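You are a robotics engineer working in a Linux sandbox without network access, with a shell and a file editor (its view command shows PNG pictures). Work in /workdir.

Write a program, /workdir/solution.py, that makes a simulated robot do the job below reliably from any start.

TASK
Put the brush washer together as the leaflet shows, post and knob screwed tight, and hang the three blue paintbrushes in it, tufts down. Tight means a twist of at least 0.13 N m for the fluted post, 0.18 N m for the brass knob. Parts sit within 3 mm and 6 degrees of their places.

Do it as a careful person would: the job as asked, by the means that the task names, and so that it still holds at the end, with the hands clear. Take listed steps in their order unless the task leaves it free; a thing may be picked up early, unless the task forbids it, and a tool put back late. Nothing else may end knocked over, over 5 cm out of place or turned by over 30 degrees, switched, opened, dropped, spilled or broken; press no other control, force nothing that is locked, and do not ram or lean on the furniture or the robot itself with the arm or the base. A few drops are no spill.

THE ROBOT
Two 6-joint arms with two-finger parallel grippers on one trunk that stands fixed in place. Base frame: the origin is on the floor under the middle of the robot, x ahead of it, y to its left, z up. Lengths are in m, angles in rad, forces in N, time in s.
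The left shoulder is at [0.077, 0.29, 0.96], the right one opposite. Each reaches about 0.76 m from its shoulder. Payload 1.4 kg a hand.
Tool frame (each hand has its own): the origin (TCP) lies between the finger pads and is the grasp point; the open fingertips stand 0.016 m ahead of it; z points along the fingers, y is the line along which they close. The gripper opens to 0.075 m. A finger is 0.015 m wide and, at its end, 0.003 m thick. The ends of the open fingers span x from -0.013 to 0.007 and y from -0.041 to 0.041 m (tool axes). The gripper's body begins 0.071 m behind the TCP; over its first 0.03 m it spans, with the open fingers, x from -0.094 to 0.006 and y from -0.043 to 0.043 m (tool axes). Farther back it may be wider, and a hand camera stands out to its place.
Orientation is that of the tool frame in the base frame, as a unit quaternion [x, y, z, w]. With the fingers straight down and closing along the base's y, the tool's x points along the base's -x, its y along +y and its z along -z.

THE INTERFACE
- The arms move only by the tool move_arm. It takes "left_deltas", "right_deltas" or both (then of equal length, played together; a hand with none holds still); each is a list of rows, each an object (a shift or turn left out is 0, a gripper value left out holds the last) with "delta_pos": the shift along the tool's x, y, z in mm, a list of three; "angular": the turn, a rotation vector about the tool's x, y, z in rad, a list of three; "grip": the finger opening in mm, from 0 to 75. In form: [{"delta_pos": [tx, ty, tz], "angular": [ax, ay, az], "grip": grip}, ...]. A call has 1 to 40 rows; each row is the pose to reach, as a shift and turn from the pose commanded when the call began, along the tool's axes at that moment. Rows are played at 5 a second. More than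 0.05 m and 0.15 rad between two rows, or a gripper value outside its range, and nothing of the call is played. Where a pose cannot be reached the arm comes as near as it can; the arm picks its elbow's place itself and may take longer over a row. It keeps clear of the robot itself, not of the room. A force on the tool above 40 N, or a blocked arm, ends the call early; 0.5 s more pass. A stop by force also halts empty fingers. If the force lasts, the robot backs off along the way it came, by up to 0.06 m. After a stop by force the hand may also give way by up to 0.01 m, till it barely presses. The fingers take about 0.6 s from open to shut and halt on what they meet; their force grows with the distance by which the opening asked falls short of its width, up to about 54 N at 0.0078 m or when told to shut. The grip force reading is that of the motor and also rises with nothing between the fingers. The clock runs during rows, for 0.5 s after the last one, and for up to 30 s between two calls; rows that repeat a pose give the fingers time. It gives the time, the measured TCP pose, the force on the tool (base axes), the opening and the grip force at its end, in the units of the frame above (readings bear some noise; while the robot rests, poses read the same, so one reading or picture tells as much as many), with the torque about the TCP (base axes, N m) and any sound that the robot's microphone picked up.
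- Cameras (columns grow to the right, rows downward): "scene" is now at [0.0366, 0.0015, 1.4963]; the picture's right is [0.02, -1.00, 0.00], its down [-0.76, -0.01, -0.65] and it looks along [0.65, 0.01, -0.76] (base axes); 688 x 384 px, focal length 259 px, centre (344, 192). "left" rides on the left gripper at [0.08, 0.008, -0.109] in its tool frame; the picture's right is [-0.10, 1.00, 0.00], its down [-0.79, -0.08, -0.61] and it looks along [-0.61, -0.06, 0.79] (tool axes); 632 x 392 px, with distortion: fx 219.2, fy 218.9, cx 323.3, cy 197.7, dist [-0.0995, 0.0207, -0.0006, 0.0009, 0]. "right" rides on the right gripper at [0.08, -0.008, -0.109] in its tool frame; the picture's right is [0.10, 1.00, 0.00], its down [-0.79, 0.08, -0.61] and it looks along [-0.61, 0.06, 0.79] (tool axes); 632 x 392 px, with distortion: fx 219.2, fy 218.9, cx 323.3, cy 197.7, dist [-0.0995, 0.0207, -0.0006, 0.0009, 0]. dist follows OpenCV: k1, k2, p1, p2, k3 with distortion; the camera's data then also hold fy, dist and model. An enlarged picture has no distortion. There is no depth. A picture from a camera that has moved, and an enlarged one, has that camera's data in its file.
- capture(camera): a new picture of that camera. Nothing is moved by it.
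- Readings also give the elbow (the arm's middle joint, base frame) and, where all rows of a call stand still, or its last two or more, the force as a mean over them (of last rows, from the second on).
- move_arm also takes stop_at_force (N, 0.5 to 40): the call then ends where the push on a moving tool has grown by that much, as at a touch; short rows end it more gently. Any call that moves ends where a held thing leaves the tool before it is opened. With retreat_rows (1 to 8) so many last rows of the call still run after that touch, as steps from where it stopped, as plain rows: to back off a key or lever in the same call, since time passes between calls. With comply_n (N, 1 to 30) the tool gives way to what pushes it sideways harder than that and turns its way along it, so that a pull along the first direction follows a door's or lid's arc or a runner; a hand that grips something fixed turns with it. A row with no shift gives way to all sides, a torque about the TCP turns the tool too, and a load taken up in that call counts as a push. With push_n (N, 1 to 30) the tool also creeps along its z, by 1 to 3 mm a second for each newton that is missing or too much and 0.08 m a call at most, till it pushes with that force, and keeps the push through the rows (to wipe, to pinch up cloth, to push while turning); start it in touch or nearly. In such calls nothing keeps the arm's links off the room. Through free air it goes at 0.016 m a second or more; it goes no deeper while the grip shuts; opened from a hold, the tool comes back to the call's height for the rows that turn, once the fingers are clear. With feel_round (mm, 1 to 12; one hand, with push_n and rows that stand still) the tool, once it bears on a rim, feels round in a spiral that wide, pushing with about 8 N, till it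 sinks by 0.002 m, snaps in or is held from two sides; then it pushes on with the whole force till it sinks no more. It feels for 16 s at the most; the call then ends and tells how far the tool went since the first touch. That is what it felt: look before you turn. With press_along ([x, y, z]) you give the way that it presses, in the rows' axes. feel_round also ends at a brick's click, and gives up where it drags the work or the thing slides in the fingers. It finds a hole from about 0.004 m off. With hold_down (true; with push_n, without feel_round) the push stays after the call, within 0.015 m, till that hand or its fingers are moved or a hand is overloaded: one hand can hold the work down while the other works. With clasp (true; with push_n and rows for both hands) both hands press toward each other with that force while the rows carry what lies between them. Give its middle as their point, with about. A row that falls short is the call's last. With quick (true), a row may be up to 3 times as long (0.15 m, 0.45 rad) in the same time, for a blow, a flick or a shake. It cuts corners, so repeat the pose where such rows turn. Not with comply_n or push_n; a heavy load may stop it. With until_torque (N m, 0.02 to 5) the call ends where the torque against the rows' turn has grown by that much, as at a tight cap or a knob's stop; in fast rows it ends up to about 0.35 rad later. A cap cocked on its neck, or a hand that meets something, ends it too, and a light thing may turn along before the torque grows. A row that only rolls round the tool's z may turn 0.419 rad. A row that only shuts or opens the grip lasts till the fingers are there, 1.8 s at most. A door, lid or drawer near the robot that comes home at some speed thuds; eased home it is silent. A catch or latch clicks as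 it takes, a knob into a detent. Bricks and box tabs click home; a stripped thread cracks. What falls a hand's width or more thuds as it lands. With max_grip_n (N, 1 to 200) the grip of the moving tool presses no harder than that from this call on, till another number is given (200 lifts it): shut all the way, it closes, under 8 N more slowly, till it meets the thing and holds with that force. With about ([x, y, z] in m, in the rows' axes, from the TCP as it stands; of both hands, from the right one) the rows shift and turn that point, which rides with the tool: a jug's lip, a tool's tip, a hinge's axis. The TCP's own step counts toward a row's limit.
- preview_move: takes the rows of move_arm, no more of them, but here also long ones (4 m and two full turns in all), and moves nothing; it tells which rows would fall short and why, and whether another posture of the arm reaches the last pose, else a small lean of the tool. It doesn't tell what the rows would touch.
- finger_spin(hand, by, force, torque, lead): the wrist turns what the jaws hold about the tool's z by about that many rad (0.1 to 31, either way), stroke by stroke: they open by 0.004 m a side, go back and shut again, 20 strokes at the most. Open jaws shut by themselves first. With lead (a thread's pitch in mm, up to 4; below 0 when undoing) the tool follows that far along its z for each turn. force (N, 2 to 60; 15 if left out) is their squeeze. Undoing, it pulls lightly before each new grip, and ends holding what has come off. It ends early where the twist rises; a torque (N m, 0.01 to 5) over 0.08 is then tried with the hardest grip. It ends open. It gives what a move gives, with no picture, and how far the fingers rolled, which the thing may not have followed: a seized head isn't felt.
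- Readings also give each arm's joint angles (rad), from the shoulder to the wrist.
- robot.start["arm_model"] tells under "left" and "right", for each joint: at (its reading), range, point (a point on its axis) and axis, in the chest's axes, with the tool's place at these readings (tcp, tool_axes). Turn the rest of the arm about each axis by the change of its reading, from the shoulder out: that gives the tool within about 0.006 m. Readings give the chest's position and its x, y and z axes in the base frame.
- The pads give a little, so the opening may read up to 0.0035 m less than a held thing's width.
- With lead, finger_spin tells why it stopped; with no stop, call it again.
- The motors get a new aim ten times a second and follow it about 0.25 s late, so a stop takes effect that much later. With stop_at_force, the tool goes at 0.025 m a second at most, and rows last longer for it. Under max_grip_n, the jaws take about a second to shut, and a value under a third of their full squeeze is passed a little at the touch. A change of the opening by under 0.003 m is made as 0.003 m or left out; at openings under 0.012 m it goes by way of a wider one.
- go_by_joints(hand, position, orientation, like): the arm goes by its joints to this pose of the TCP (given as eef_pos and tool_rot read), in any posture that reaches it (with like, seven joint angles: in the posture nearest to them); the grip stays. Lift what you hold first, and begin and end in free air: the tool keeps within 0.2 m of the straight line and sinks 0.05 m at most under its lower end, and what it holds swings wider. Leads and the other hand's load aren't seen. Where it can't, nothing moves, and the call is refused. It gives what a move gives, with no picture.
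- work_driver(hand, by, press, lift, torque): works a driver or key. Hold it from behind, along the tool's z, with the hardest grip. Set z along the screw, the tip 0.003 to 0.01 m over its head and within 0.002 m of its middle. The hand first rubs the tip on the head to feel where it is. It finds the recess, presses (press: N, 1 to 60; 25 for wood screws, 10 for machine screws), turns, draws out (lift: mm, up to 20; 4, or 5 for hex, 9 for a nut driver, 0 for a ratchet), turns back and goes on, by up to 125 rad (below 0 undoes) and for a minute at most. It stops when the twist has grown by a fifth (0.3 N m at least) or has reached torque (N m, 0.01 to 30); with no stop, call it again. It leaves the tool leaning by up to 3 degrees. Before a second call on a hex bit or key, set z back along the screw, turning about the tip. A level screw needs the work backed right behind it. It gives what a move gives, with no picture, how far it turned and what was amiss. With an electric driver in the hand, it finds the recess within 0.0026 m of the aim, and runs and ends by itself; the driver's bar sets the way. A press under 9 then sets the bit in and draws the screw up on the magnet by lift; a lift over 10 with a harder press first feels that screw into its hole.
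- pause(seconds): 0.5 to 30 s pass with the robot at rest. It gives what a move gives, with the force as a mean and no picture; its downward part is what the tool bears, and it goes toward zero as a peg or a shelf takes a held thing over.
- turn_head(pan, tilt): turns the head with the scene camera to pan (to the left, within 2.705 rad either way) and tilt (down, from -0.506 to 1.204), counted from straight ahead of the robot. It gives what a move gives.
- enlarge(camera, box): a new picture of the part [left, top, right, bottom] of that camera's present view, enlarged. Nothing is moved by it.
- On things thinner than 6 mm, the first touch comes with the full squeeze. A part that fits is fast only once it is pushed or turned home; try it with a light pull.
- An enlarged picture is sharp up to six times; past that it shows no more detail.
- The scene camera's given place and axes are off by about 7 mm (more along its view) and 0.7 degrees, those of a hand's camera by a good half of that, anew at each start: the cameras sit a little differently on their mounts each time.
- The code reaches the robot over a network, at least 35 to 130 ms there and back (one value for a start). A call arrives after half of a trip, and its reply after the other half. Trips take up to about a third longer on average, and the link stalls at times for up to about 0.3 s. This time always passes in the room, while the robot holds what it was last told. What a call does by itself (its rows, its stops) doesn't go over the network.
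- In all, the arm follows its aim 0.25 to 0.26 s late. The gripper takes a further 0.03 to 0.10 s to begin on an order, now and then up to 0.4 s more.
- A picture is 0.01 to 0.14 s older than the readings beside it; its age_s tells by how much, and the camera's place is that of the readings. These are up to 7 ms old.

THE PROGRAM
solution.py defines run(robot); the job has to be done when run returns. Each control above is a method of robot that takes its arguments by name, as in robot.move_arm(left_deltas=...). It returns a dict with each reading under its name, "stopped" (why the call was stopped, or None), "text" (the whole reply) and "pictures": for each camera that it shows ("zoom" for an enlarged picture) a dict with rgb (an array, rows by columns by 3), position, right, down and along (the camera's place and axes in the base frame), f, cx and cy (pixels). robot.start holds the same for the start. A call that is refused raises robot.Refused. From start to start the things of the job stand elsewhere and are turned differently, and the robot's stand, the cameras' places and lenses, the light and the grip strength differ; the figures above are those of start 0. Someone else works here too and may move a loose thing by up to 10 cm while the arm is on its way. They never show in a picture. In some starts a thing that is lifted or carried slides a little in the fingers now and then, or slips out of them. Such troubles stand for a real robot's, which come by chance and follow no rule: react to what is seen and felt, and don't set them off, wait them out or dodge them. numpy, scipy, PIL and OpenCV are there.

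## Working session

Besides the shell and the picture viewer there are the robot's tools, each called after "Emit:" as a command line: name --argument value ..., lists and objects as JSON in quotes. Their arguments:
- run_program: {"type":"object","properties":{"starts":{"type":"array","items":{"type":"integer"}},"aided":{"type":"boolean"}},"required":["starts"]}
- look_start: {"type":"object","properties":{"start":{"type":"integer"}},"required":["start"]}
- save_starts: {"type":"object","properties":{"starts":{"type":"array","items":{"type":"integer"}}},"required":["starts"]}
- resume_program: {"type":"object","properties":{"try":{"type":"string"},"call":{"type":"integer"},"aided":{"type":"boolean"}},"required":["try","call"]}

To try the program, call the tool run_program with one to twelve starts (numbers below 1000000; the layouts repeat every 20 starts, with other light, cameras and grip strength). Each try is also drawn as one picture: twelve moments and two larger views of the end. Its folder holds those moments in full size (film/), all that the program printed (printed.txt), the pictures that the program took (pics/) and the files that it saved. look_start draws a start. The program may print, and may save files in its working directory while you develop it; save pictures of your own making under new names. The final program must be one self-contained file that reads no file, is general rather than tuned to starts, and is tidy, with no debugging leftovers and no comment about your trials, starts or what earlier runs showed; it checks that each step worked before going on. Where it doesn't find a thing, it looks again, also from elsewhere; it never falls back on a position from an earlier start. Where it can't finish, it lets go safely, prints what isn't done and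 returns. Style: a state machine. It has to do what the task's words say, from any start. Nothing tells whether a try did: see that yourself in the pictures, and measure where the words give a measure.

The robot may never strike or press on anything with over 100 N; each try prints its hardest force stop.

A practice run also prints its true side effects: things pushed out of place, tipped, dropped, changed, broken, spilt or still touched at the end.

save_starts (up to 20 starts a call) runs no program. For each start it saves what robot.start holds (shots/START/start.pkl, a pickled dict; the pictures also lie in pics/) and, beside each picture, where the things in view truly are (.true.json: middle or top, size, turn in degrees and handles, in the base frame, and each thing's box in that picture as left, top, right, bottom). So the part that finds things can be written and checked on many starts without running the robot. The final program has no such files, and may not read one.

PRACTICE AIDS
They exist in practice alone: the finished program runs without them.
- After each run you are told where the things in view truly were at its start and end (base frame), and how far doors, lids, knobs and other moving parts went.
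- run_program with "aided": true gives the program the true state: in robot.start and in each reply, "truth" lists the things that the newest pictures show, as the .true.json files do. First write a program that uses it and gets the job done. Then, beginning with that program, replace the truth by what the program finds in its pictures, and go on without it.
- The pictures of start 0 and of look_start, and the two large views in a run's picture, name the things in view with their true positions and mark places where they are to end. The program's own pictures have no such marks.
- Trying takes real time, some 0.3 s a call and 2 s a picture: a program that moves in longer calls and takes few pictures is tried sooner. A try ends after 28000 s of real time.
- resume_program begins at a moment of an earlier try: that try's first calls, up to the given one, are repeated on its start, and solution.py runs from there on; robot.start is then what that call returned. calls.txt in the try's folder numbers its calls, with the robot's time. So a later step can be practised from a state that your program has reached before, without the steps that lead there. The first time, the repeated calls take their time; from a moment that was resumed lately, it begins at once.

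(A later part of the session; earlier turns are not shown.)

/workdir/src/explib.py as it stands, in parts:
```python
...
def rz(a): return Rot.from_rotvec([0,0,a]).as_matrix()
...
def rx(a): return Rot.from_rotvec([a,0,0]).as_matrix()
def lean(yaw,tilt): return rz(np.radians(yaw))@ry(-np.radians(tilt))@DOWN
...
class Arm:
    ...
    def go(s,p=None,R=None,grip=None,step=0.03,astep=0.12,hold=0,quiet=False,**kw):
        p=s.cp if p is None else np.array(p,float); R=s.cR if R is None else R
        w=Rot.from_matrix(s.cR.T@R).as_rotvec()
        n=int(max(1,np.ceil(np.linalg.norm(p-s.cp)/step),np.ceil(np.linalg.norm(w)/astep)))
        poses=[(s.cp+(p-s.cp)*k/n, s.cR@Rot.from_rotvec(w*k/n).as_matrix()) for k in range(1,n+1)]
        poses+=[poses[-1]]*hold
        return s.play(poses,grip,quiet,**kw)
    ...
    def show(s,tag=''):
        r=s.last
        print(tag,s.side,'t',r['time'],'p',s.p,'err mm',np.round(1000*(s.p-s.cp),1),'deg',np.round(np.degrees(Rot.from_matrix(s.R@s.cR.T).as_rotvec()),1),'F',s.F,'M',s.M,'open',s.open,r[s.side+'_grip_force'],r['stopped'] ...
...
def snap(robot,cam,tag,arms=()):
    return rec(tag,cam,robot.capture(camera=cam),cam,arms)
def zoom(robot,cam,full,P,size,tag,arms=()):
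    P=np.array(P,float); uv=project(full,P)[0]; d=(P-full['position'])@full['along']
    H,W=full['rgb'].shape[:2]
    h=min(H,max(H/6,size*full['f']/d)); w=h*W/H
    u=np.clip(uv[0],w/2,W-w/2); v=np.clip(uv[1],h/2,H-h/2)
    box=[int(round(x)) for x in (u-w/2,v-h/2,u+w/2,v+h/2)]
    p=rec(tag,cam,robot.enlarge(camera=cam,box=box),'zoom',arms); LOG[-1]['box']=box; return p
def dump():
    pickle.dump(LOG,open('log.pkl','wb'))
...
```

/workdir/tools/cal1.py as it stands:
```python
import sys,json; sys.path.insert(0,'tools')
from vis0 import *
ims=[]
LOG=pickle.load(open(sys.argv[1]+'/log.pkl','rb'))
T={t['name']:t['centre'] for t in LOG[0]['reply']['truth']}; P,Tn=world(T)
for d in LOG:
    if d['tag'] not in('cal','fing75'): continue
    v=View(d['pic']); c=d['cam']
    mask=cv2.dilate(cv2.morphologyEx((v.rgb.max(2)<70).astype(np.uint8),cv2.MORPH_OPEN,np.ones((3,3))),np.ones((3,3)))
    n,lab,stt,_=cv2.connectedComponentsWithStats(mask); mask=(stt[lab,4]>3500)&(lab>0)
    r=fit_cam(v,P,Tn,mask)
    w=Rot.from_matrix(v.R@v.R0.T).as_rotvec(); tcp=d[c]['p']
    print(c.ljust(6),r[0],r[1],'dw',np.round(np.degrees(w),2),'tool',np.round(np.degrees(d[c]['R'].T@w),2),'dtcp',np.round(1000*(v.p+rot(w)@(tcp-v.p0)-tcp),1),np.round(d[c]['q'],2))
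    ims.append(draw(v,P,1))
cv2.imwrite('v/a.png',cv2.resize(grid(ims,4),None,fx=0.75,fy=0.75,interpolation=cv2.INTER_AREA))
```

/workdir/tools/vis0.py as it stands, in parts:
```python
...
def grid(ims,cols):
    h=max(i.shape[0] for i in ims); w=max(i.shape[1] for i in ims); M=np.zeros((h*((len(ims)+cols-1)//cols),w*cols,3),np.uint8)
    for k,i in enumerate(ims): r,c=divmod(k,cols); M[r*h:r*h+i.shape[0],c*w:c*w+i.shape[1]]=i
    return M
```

View /workdir/v/a.png

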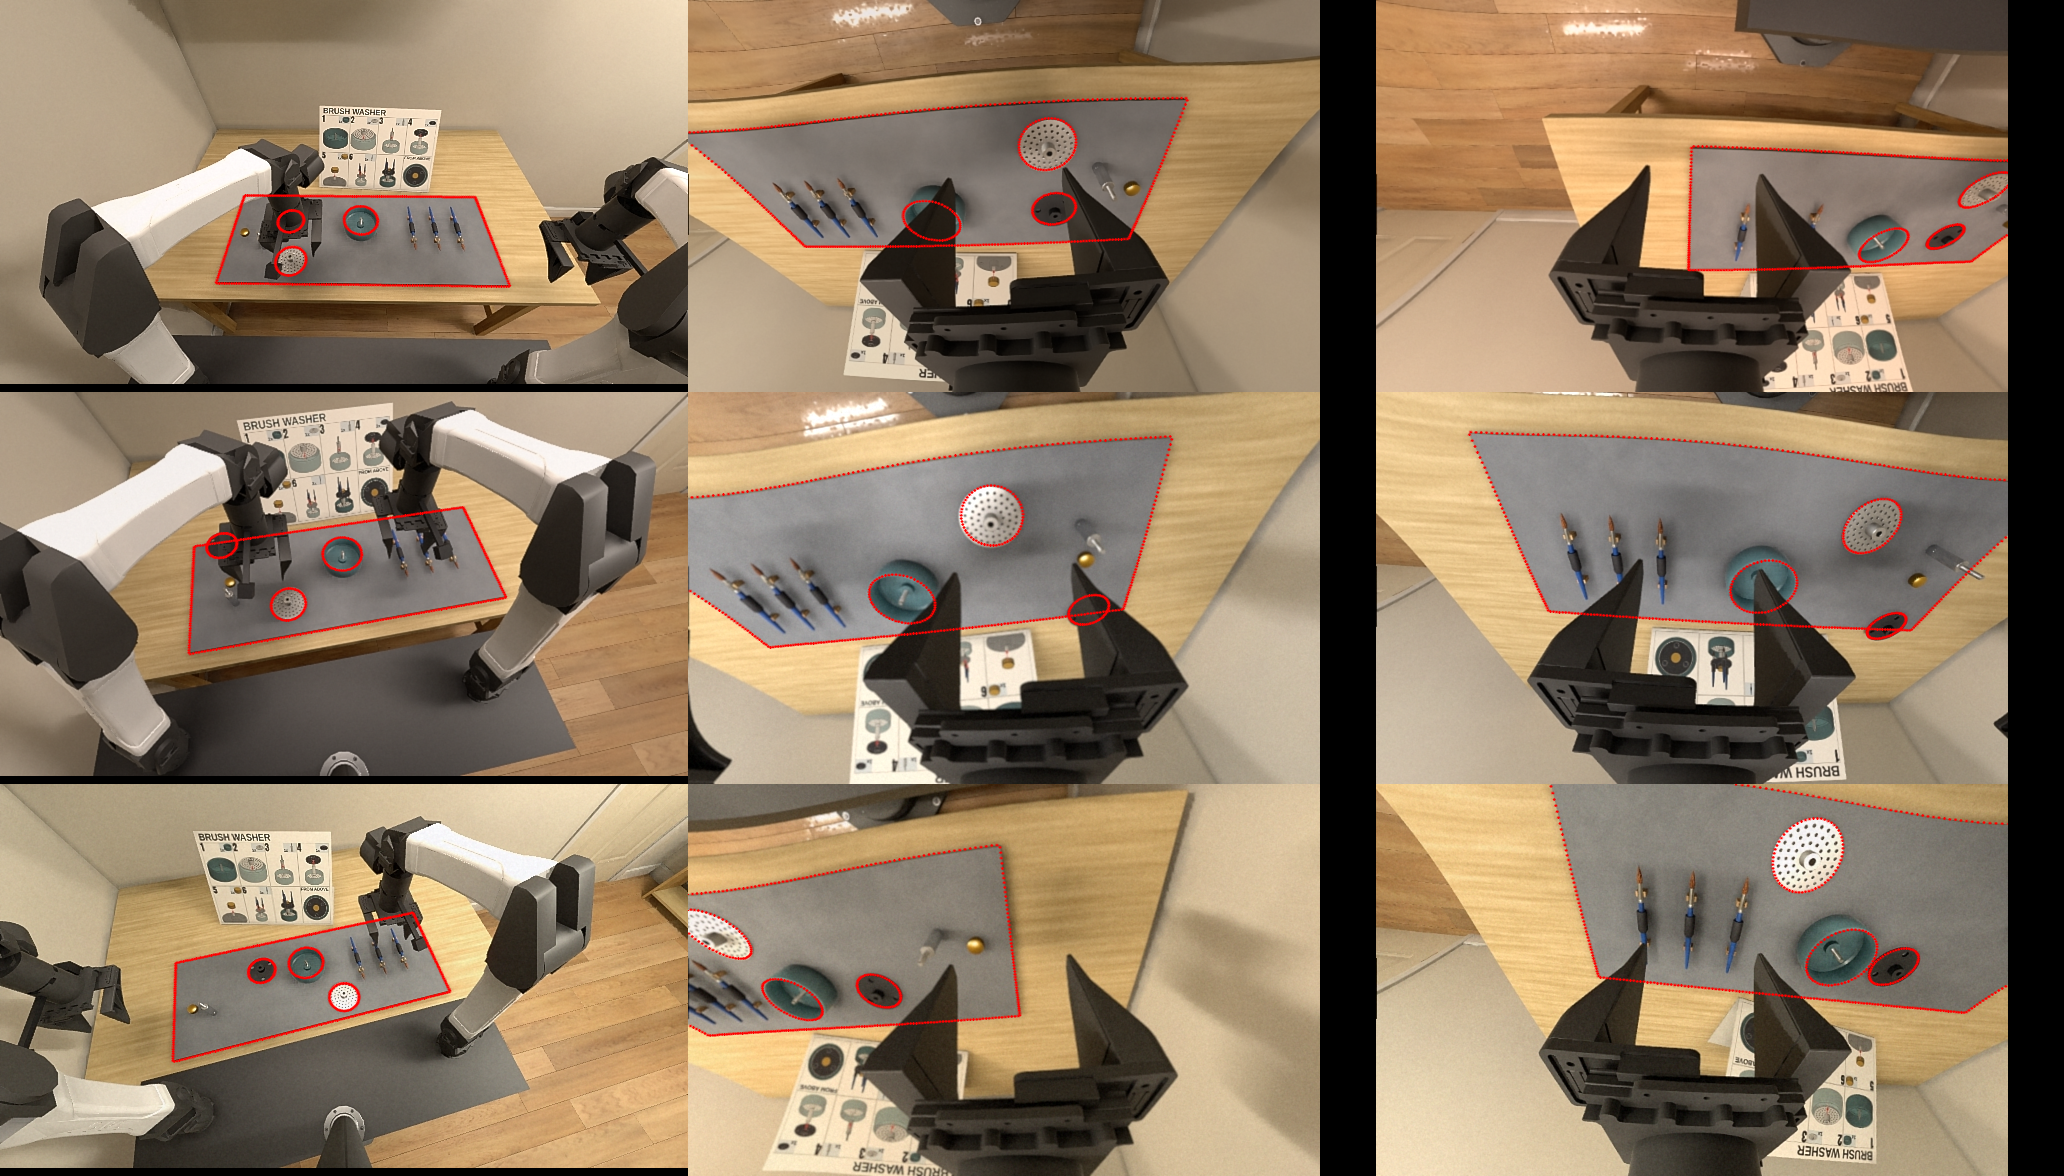

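```bash
cd /workdir; sed -i "s/for t in LOG\[0\]\['reply'\]\['truth'\]/for d in LOG for t in d['reply']['truth']/" tools/cal1.py; time python3 tools/cal1.py runs/003_start7
```

```text
left   285 387 dw [-0.93 -3.28 -2.89] tool [ 0.95 -3.26  2.9 ] dtcp [ 2.  -3.5 -4.4] [-0.01  0.05  0.    1.89  1.2   1.57 -0.  ]
left   224 270 dw [-1.73 -2.72 -2.81] tool [ 1.73 -2.69  2.84] dtcp [ 1.4 -6.7 -5.2] [0.29 0.31 0.   1.69 1.14 1.56 0.3 ]
left   206 260 dw [-1.87 -1.72 -2.69] tool [ 1.88 -1.68  2.71] dtcp [ 0.8 -5.6 -2. ] [0.48 0.64 0.   1.28 1.21 1.56 0.48]
left   190 215 dw [-2.22 -2.62 -2.9 ] tool [-0.24 -3.42  2.9 ] dtcp [-0.5 -5.6 -6.3] [ 0.56  0.68  0.    1.22  1.24  1.57 -0.22]
left   132 191 dw [-2.26 -4.24 -2.89] tool [-4.23 -2.27  2.9 ] dtcp [ -6.8 -11.7  -6.9] [ 0.62  0.6   0.    1.36  1.18  1.57 -0.95]
left   160 214 dw [-2.1  -4.34 -3.24] tool [-1.61 -4.54  3.25] dtcp [ -5.8 -11.4  -9.6] [ 0.56  0.68  0.    1.23  1.23  1.57 -0.24]
left   210 257 dw [-1.81 -1.78 -3.01] tool [ 1.78 -1.8   3.01] dtcp [-0.6 -6.7 -3. ] [0.48 0.67 0.   1.26 1.22 1.57 0.48]
left   209 312 dw [-2.1  -2.82 -3.25] tool [ 3.48 -0.55  3.24] dtcp [-3.1 -6.8 -4.6] [0.43 0.56 0.   1.43 1.15 1.57 1.21]
left   184 229 dw [-0.98 -1.26 -2.85] tool [ 1.89 -1.24  2.36] dtcp [ 2.1 -5.6  1.7] [0.55 0.38 0.   1.69 0.78 1.75 0.53]
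left   170 185 dw [-1.12 -3.54 -3.36] tool [-0.47 -3.3   3.74] dtcp [ -1.  -10.6  -0.3] [ 0.52  0.36  0.    1.73  0.72  1.48 -0.25]
left   114 115 dw [-0.54 -3.63 -2.87] tool [-0.48 -2.96  3.56] dtcp [  2.4 -14.2  -0.5] [ 0.54  0.46  0.    1.54  0.65  1.46 -0.21]
left   91 91 dw [-0.44 -3.5  -2.9 ] tool [-0.42 -2.78  3.59] dtcp [-1.2 -4.5  5.9] [ 0.58  0.74  0.    1.08  0.81  1.47 -0.18]
left   122 129 dw [-2.38 -3.64 -3.06] tool [-1.23 -2.98  4.23] dtcp [ 0.2 -8.6 -3.3] [ 0.71  0.68  0.    1.2   0.85  1.25 -0.61]
left   111 201 dw [-1.23 -1.24 -1.93] tool [-1.22 -1.22  1.94] dtcp [  0.5 -17.   -5.5] [ 0.79  0.3   0.    1.8   1.03  1.56 -0.78]
left   288 391 dw [-0.95 -3.19 -3.17] tool [ 0.92 -3.19  3.17] dtcp [ 2.5 -4.3 -4.4] [0.01 0.05 0.   1.9  1.2  1.57 0.  ]
left   292 392 dw [-0.93 -3.2  -3.16] tool [ 0.91 -3.21  3.16] dtcp [ 2.4 -4.4 -4.3] [0.01 0.05 0.   1.9  1.2  1.57 0.  ]
real	0m13.603s
user	0m13.505s
sys	0m0.182s
```

```bash
cd /workdir; cat > src/e2.py <<'EOF'
def run(robot):
    L=Arm(robot,'left'); R=Arm(robot,'right'); A=(L,R)
    T={t['name']:np.array(t['centre']) for t in robot.start['truth']}
    pot=T['washer pot']; b=pot-[0.03,0,0]; b[2]=0.742
    try:
        R.go([0.20,-0.55,1.0],lean(-40,0))
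        L.go([0.20,0.55,1.0],lean(40,0))
        r=robot.turn_head(pan=0.0,tilt=1.1)
        full=snap(robot,'scene','over',A)
        for n in ('washer pot','washer sieve','brush holder disc','fluted post','brass knob'):
            zoom(robot,'scene',full,T[n],0.1,n,A)
        zoom(robot,'scene',full,pot+[-0.01,-0.245,-0.01],0.1,'brush',A)
        for sx in (-1,1):
            for sy in (-1,1): zoom(robot,'scene',full,b+[sx*0.14,sy*0.36,0],0.1,'corner',A)
        def look(arm,P,yaw,tilt,up,back,size,tag):
            P=np.array(P,float)
            p=P+rz(np.radians(yaw))@[-back,0,up]
            arm.go([*p[:2],max(0.92,p[2])],lean(yaw,tilt),quiet=True); arm.go(p,hold=1)
            f=snap(robot,arm.side,'cal',A); zoom(robot,arm.side,f,P,size,tag,A)
            arm.go([*p[:2],max(0.92,p[2])],quiet=True)
        look(L,T['fluted post'],0,25,0.02,0.03,0.12,'post')
        look(L,T['brass knob'],-30,25,0.03,0.02,0.04,'knob')
        look(L,T['brush holder disc'],-20,25,0.04,0.03,0.08,'disc')
        look(L,T['brush holder disc'],-60,0,0.05,0.0,0.1,'disc')
        look(L,pot,-40,25,0.07,0.03,0.12,'pot')
        look(L,pot,-70,10,0.08,0.0,0.12,'pot')
        look(L,pot,-10,10,0.12,0.0,0.12,'pot')
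        look(L,T['washer sieve'],-70,25,0.04,0.03,0.08,'sieve')
        rng=np.random.default_rng(1)
        for k in range(22):
            az=rng.uniform(-65,-5); rr=rng.uniform(0.22,0.42); z=rng.uniform(0.88,1.0); yaw=az+rng.uniform(-50,50); tilt=rng.uniform(-3,20)
            p=np.array([0.06+rr*np.cos(np.radians(az)),0.3+rr*np.sin(np.radians(az)),z])
            if p[0]<0.33: p[2]=max(p[2],0.95)
            L.go(p,rx(rng.uniform(-.15,.15))@lean(yaw,tilt),hold=1); snap(robot,'left','cal',A)
        L.go([0.20,0.55,1.0],lean(40,0))
        look(R,pot+[-0.01,-0.32,-0.01],90,25,0.04,0.03,0.13,'brush')
        look(R,pot+[-0.01,-0.245,-0.01],0,0,0.05,0.0,0.2,'brush')
        look(R,pot+[-0.01,-0.245,-0.01],90,0,0.05,-0.05,0.13,'brush')
        for k in range(16):
            az=-rng.uniform(-65,-5); rr=rng.uniform(0.22,0.42); z=rng.uniform(0.88,1.0); yaw=az+rng.uniform(-50,50); tilt=rng.uniform(-3,20)
            p=np.array([0.06+rr*np.cos(np.radians(az)),-0.3+rr*np.sin(np.radians(az)),z])
            if p[0]<0.33: p[2]=max(p[2],0.95)
            R.go(p,rx(rng.uniform(-.15,.15))@lean(yaw,tilt),hold=1); snap(robot,'right','cal',A)
    finally:
        dump()
EOF
cat src/explib.py src/e2.py > solution.py
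```

```text
(no output)
```

Emit:
run_program --starts '[2]' --aided true

```text
start 2: the program ran to its end; ended at 160 s after 146 calls; force stops 0; side effects: none; picture: runs/004_start2/film.png
truly, at the start (base frame, m): washer sieve middle [0.293, -0.088, 0.753], turned -173.0 degrees; brush holder disc middle [0.451, 0.155, 0.752], turned 150.0 degrees; blue paintbrush middle [0.409, -0.165, 0.758], turned -90.0 degrees; blue paintbrush middle [0.409, -0.24, 0.758], turned -90.0 degrees; blue paintbrush middle [0.409, -0.315, 0.758], turned -90.0 degrees; fluted post middle [0.34, 0.315, 0.787], turned -90.0 degrees; brass knob middle [0.366, 0.375, 0.75], turned -175.0 degrees; washer pot middle [0.42, 0.005, 0.767], turned -90.0 degrees; brush washer board middle [0.39, 0.005, 0.744], turned -90.0 degrees
truly, at the end (base frame, m): washer sieve middle [0.286, -0.008, 0.753], turned -173.0 degrees; brush holder disc middle [0.451, 0.155, 0.752], turned 150.0 degrees; blue paintbrush middle [0.409, -0.165, 0.758], turned -90.0 degrees; blue paintbrush middle [0.409, -0.24, 0.758], turned -90.0 degrees; blue paintbrush middle [0.409, -0.315, 0.758], turned -90.0 degrees; fluted post middle [0.34, 0.315, 0.787], turned -90.0 degrees; brass knob middle [0.366, 0.375, 0.75], turned -175.0 degrees; brush washer board middle [0.39, 0.005, 0.744], turned -90.0 degrees; washer pot middle [0.42, 0.005, 0.767], turned -90.0 degrees
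  0.81  ] err mm [1.1 0.3 3. ] deg [ 0.2 -0.2 -0.4] F [0.2 1.  0.6] M [-0.01 -0.02 -0.04] open 0.075 0.1 None []
 right t 125.6 p [ 0.4316 -0.2563  0.9717] err mm [-0.8 -0.  -3.2] deg [-0.3  0.6  0.1] F [-1.9 -1.3 -1.7] M [ 0.02 -0.04  0.  ] open 0.075 0.0 None []
 right t 127.4 p [ 0.3551 -0.1708  0.8912] err mm [1.8 0.9 1.9] deg [ 0.6 -0.3  0.1] F [-0.3  1.  -0.6] M [0.01 0.   0.03] open 0.075 0.0 None []
 right t 129.5 p [ 0.3699 -0.0875  0.9163] err mm [-0.3 -1.8  0.9] deg [-0.1 -0.2 -0.3] F [-0.2  0.2  0.6] M [ 0.   -0.02  0.01] open 0.075 0.1 None []
 right t 131.5 p [ 0.3593 -0.2641  0.9147] err mm [ 1.3 -1.2 -0.7] deg [-0.4  0.  -0.2] F [ 1.7 -0.4  0.3] M [ 0.02  0.   -0.01] open 0.075 0.1 None []
 right t 134.0 p [ 0.2357 -0.0601  0.9498] err mm [-0.9 -0.8 -0.2] deg [-0.2  0.1 -0.2] F [-0.5  0.  -0.2] M [ 0.   -0.02  0.  ] open 0.075 0.1 None []
 right t 137.2 p [ 0.3771 -0.1341  0.9428] err mm [-1.1  0.3  0.2] deg [ 0.1 -0.3  0.5] F [-0.2  0.3  0.8] M [0.01 0.01 0.03] open 0.075 0.1 None []
 right t 139.5 p [0.313  0.0323 0.9714] err mm [ 1.2 -0.9  0.4] deg [ 0.3  0.2 -0.3] F [0.9 2.1 1.6] M [-0.03  0.03 -0.03] open 0.075 0.2 None []
 right t 141.3 p [ 0.2992 -0.0833  0.95  ] err mm [1.2 1.6 0. ] deg [-0.  -0.  -0.2] F [0.8 0.5 0.3] M [ 0.01  0.01 -0.03] open 0.075 0.1 None []
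 right t 143.2 p [ 0.3489 -0.1931  0.905 ] err mm [-0.9  0.8 -0.1] deg [ 0.3  0.2 -0.1] F [-1.1 -0.4 -0.2] M [ 0.01  0.01 -0.01] open 0.075 0.0 None []
 right t 145.6 p [ 0.3317 -0.2752  0.9813] err mm [ 0.3  0.8 -0.6] deg [-0.3 -0.1  0.4] F [-0.6  0.3 -0.1] M [ 0.01 -0.01 -0.02] open 0.075 0.1 None []
 right t 148.2 p [ 0.3314 -0.0459  0.8833] err mm [ 0.3 -0.8  0.1] deg [ 0.   0.1 -0.1] F [ 0.  -0.1  0.3] M [ 0.01 -0.01  0.02] open 0.075 0.0 None []
 right t 150.1 p [ 0.2051 -0.0756  0.9497] err mm [ 2.4  1.7 -0.3] deg [0.2 0.  0.3] F [0.6 0.5 0.2] M [0.04 0.   0.01] open 0.075 0.0 None []
 right t 152.7 p [ 0.4164 -0.2149  0.9521] err mm [-0.2  0.6 -0.1] deg [-0.1 -0.   0.3] F [-2.5 -0.4 -0.9] M [-0.03  0.    0.02] open 0.075 0.0 None []
 right t 156.4 p [0.2655 0.0574 0.9502] err mm [ 2.3 -1.6  0.2] deg [ 0.3 -0.5 -0.4] F [-1.6 -1.6  0.6] M [ 0.02 -0.02 -0.01] open 0.075 0.0 None []
 right t 158.4 p [ 0.1783 -0.07    0.9611] err mm [1.3 0.8 0.1] deg [ 0.1 -0.   0.1] F [1.5 0.9 0.2] M [0.02 0.02 0.04] open 0.075 0.1 None []
 right t 159.9 p [ 0.24   -0.034   0.9493] err mm [-1.3 -0.2 -0.7] deg [0.2 0.2 0. ] F [-1.5 -0.3 -0.2] M [-0.02 -0.01 -0.01] open 0.075 0.1 None []
```

```bash
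cd /workdir; cat > tools/show.py <<'EOF'
import sys; sys.path.insert(0,'tools')
from vis0 import *
# show.py run out cols scale idx...
LOG=pickle.load(open(sys.argv[1]+'/log.pkl','rb')); ims=[]
if len(sys.argv)==2:
    for i,d in enumerate(LOG): print(i,d['cam'],d['tag'],[t['centre'] for t in d['reply'].get('truth',[]) if 'sieve' in t['name']],end=' | ')
    sys.exit()
for i in sys.argv[5:]:
    d=LOG[int(i)]; im=d['pic']['rgb'][...,::-1]
    if d['cam']!='scene': im=im[::-1,::-1]
    sc=float(sys.argv[4]); im=cv2.resize(np.ascontiguousarray(im),None,fx=sc,fy=sc,interpolation=cv2.INTER_AREA if sc<1 else cv2.INTER_CUBIC)
    cv2.putText(im,f"{i} {d['cam']} {d['tag']}",(3,14),0,0.5,(0,255,255),1); ims.append(im)
cv2.imwrite(sys.argv[2],grid(ims,int(sys.argv[3])))
EOF
python3 tools/show.py runs/004_start2; python3 tools/show.py runs/004_start2 v/a.png 3 1 12 14 16 18 20 22 26 50 52
```

```text
0 scene over [[0.293, -0.088, 0.753]] | 1 scene washer pot [[0.293, -0.088, 0.753]] | 2 scene washer sieve [[0.293, -0.088, 0.753]] | 3 scene brush holder disc [[0.293, -0.088, 0.753]] | 4 scene fluted post [[0.293, -0.088, 0.753]] | 5 scene brass knob [[0.293, -0.088, 0.753]] | 6 scene brush [[0.293, -0.088, 0.753]] | 7 scene corner [[0.293, -0.088, 0.753]] | 8 scene corner [[0.293, -0.088, 0.753]] | 9 scene corner [[0.293, -0.088, 0.753]] | 10 scene corner [[0.293, -0.088, 0.753]] | 11 left cal [[0.293, -0.088, 0.753]] | 12 left post [[0.293, -0.088, 0.753]] | 13 left cal [[0.293, -0.088, 0.753]] | 14 left knob [[0.293, -0.088, 0.753]] | 15 left cal [[0.293, -0.088, 0.753]] | 16 left disc [[0.293, -0.088, 0.753]] | 17 left cal [[0.293, -0.088, 0.753]] | 18 left disc [[0.293, -0.088, 0.753]] | 19 left cal [[0.293, -0.088, 0.753]] | 20 left pot [[0.293, -0.088, 0.753]] | 21 left cal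 [[0.293, -0.088, 0.753]] | 22 left pot [[0.293, -0.088, 0.753]] | 23 left cal [[0.293, -0.088, 0.753]] | 24 left pot [[0.293, -0.088, 0.753]] | 25 left cal [[0.288, -0.024, 0.753]] | 26 left sieve [[0.286, -0.012, 0.753]] | 27 left cal [[0.286, -0.008, 0.753]] | 28 left cal [[0.286, -0.008, 0.753]] | 29 left cal [[0.286, -0.008, 0.753]] | 30 left cal [[0.286, -0.008, 0.753]] | 31 left cal [[0.286, -0.008, 0.753]] | 32 left cal [[0.286, -0.008, 0.753]] | 33 left cal [[0.286, -0.008, 0.753]] | 34 left cal [[0.286, -0.008, 0.753]] | 35 left cal [[0.286, -0.008, 0.753]] | 36 left cal [[0.286, -0.008, 0.753]] | 37 left cal [[0.286, -0.008, 0.753]] | 38 left cal [[0.286, -0.008, 0.753]] | 39 left cal [[0.286, -0.008, 0.753]] | 40 left cal [[0.286, -0.008, 0.753]] | 41 left cal [[0.286, -0.008, 0.753]] | 42 left cal [[0.286, -0.008, 0.753]] | 43 left cal [[0.286, -0.008, 0.753]] | 44 left cal [[0.286, -0.008, 0.753]] | 45 left cal [[0.286, -0.008, 0.753]] | 46 left cal [[0.286, -0.008, 0.753]] | 47 left cal [[0.286, -0.008, 0.753]] | 48 left cal [[0.286, -0.008, 0.753]] | 49 right cal [[0.286, -0.008, 0.753]] | 50 right brush [[0.286, -0.008, 0.753]] | 51 right cal [[0.286, -0.008, 0.753]] | 52 right brush [[0.286, -0.008, 0.753]] | 53 right cal [[0.286, -0.008, 0.753]] | 54 right brush [[0.286, -0.008, 0.753]] | 55 right cal [[0.286, -0.008, 0.753]] | 56 right cal [[0.286, -0.008, 0.753]] | 57 right cal [[0.286, -0.008, 0.753]] | 58 right cal [[0.286, -0.008, 0.753]] | 59 right cal [[0.286, -0.008, 0.753]] | 60 right cal [[0.286, -0.008, 0.753]] | 61 right cal [[0.286, -0.008, 0.753]] | 62 right cal [[0.286, -0.008, 0.753]] | 63 right cal [[0.286, -0.008, 0.753]] | 64 right cal [[0.286, -0.008, 0.753]] | 65 right cal [[0.286, -0.008, 0.753]] | 66 right cal [[0.286, -0.008, 0.753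]] | 67 right cal [[0.286, -0.008, 0.753]] | 68 right cal [[0.286, -0.008, 0.753]] | 69 right cal [[0.286, -0.008, 0.753]] | 70 right cal [[0.286, -0.008, 0.753]] | 
```

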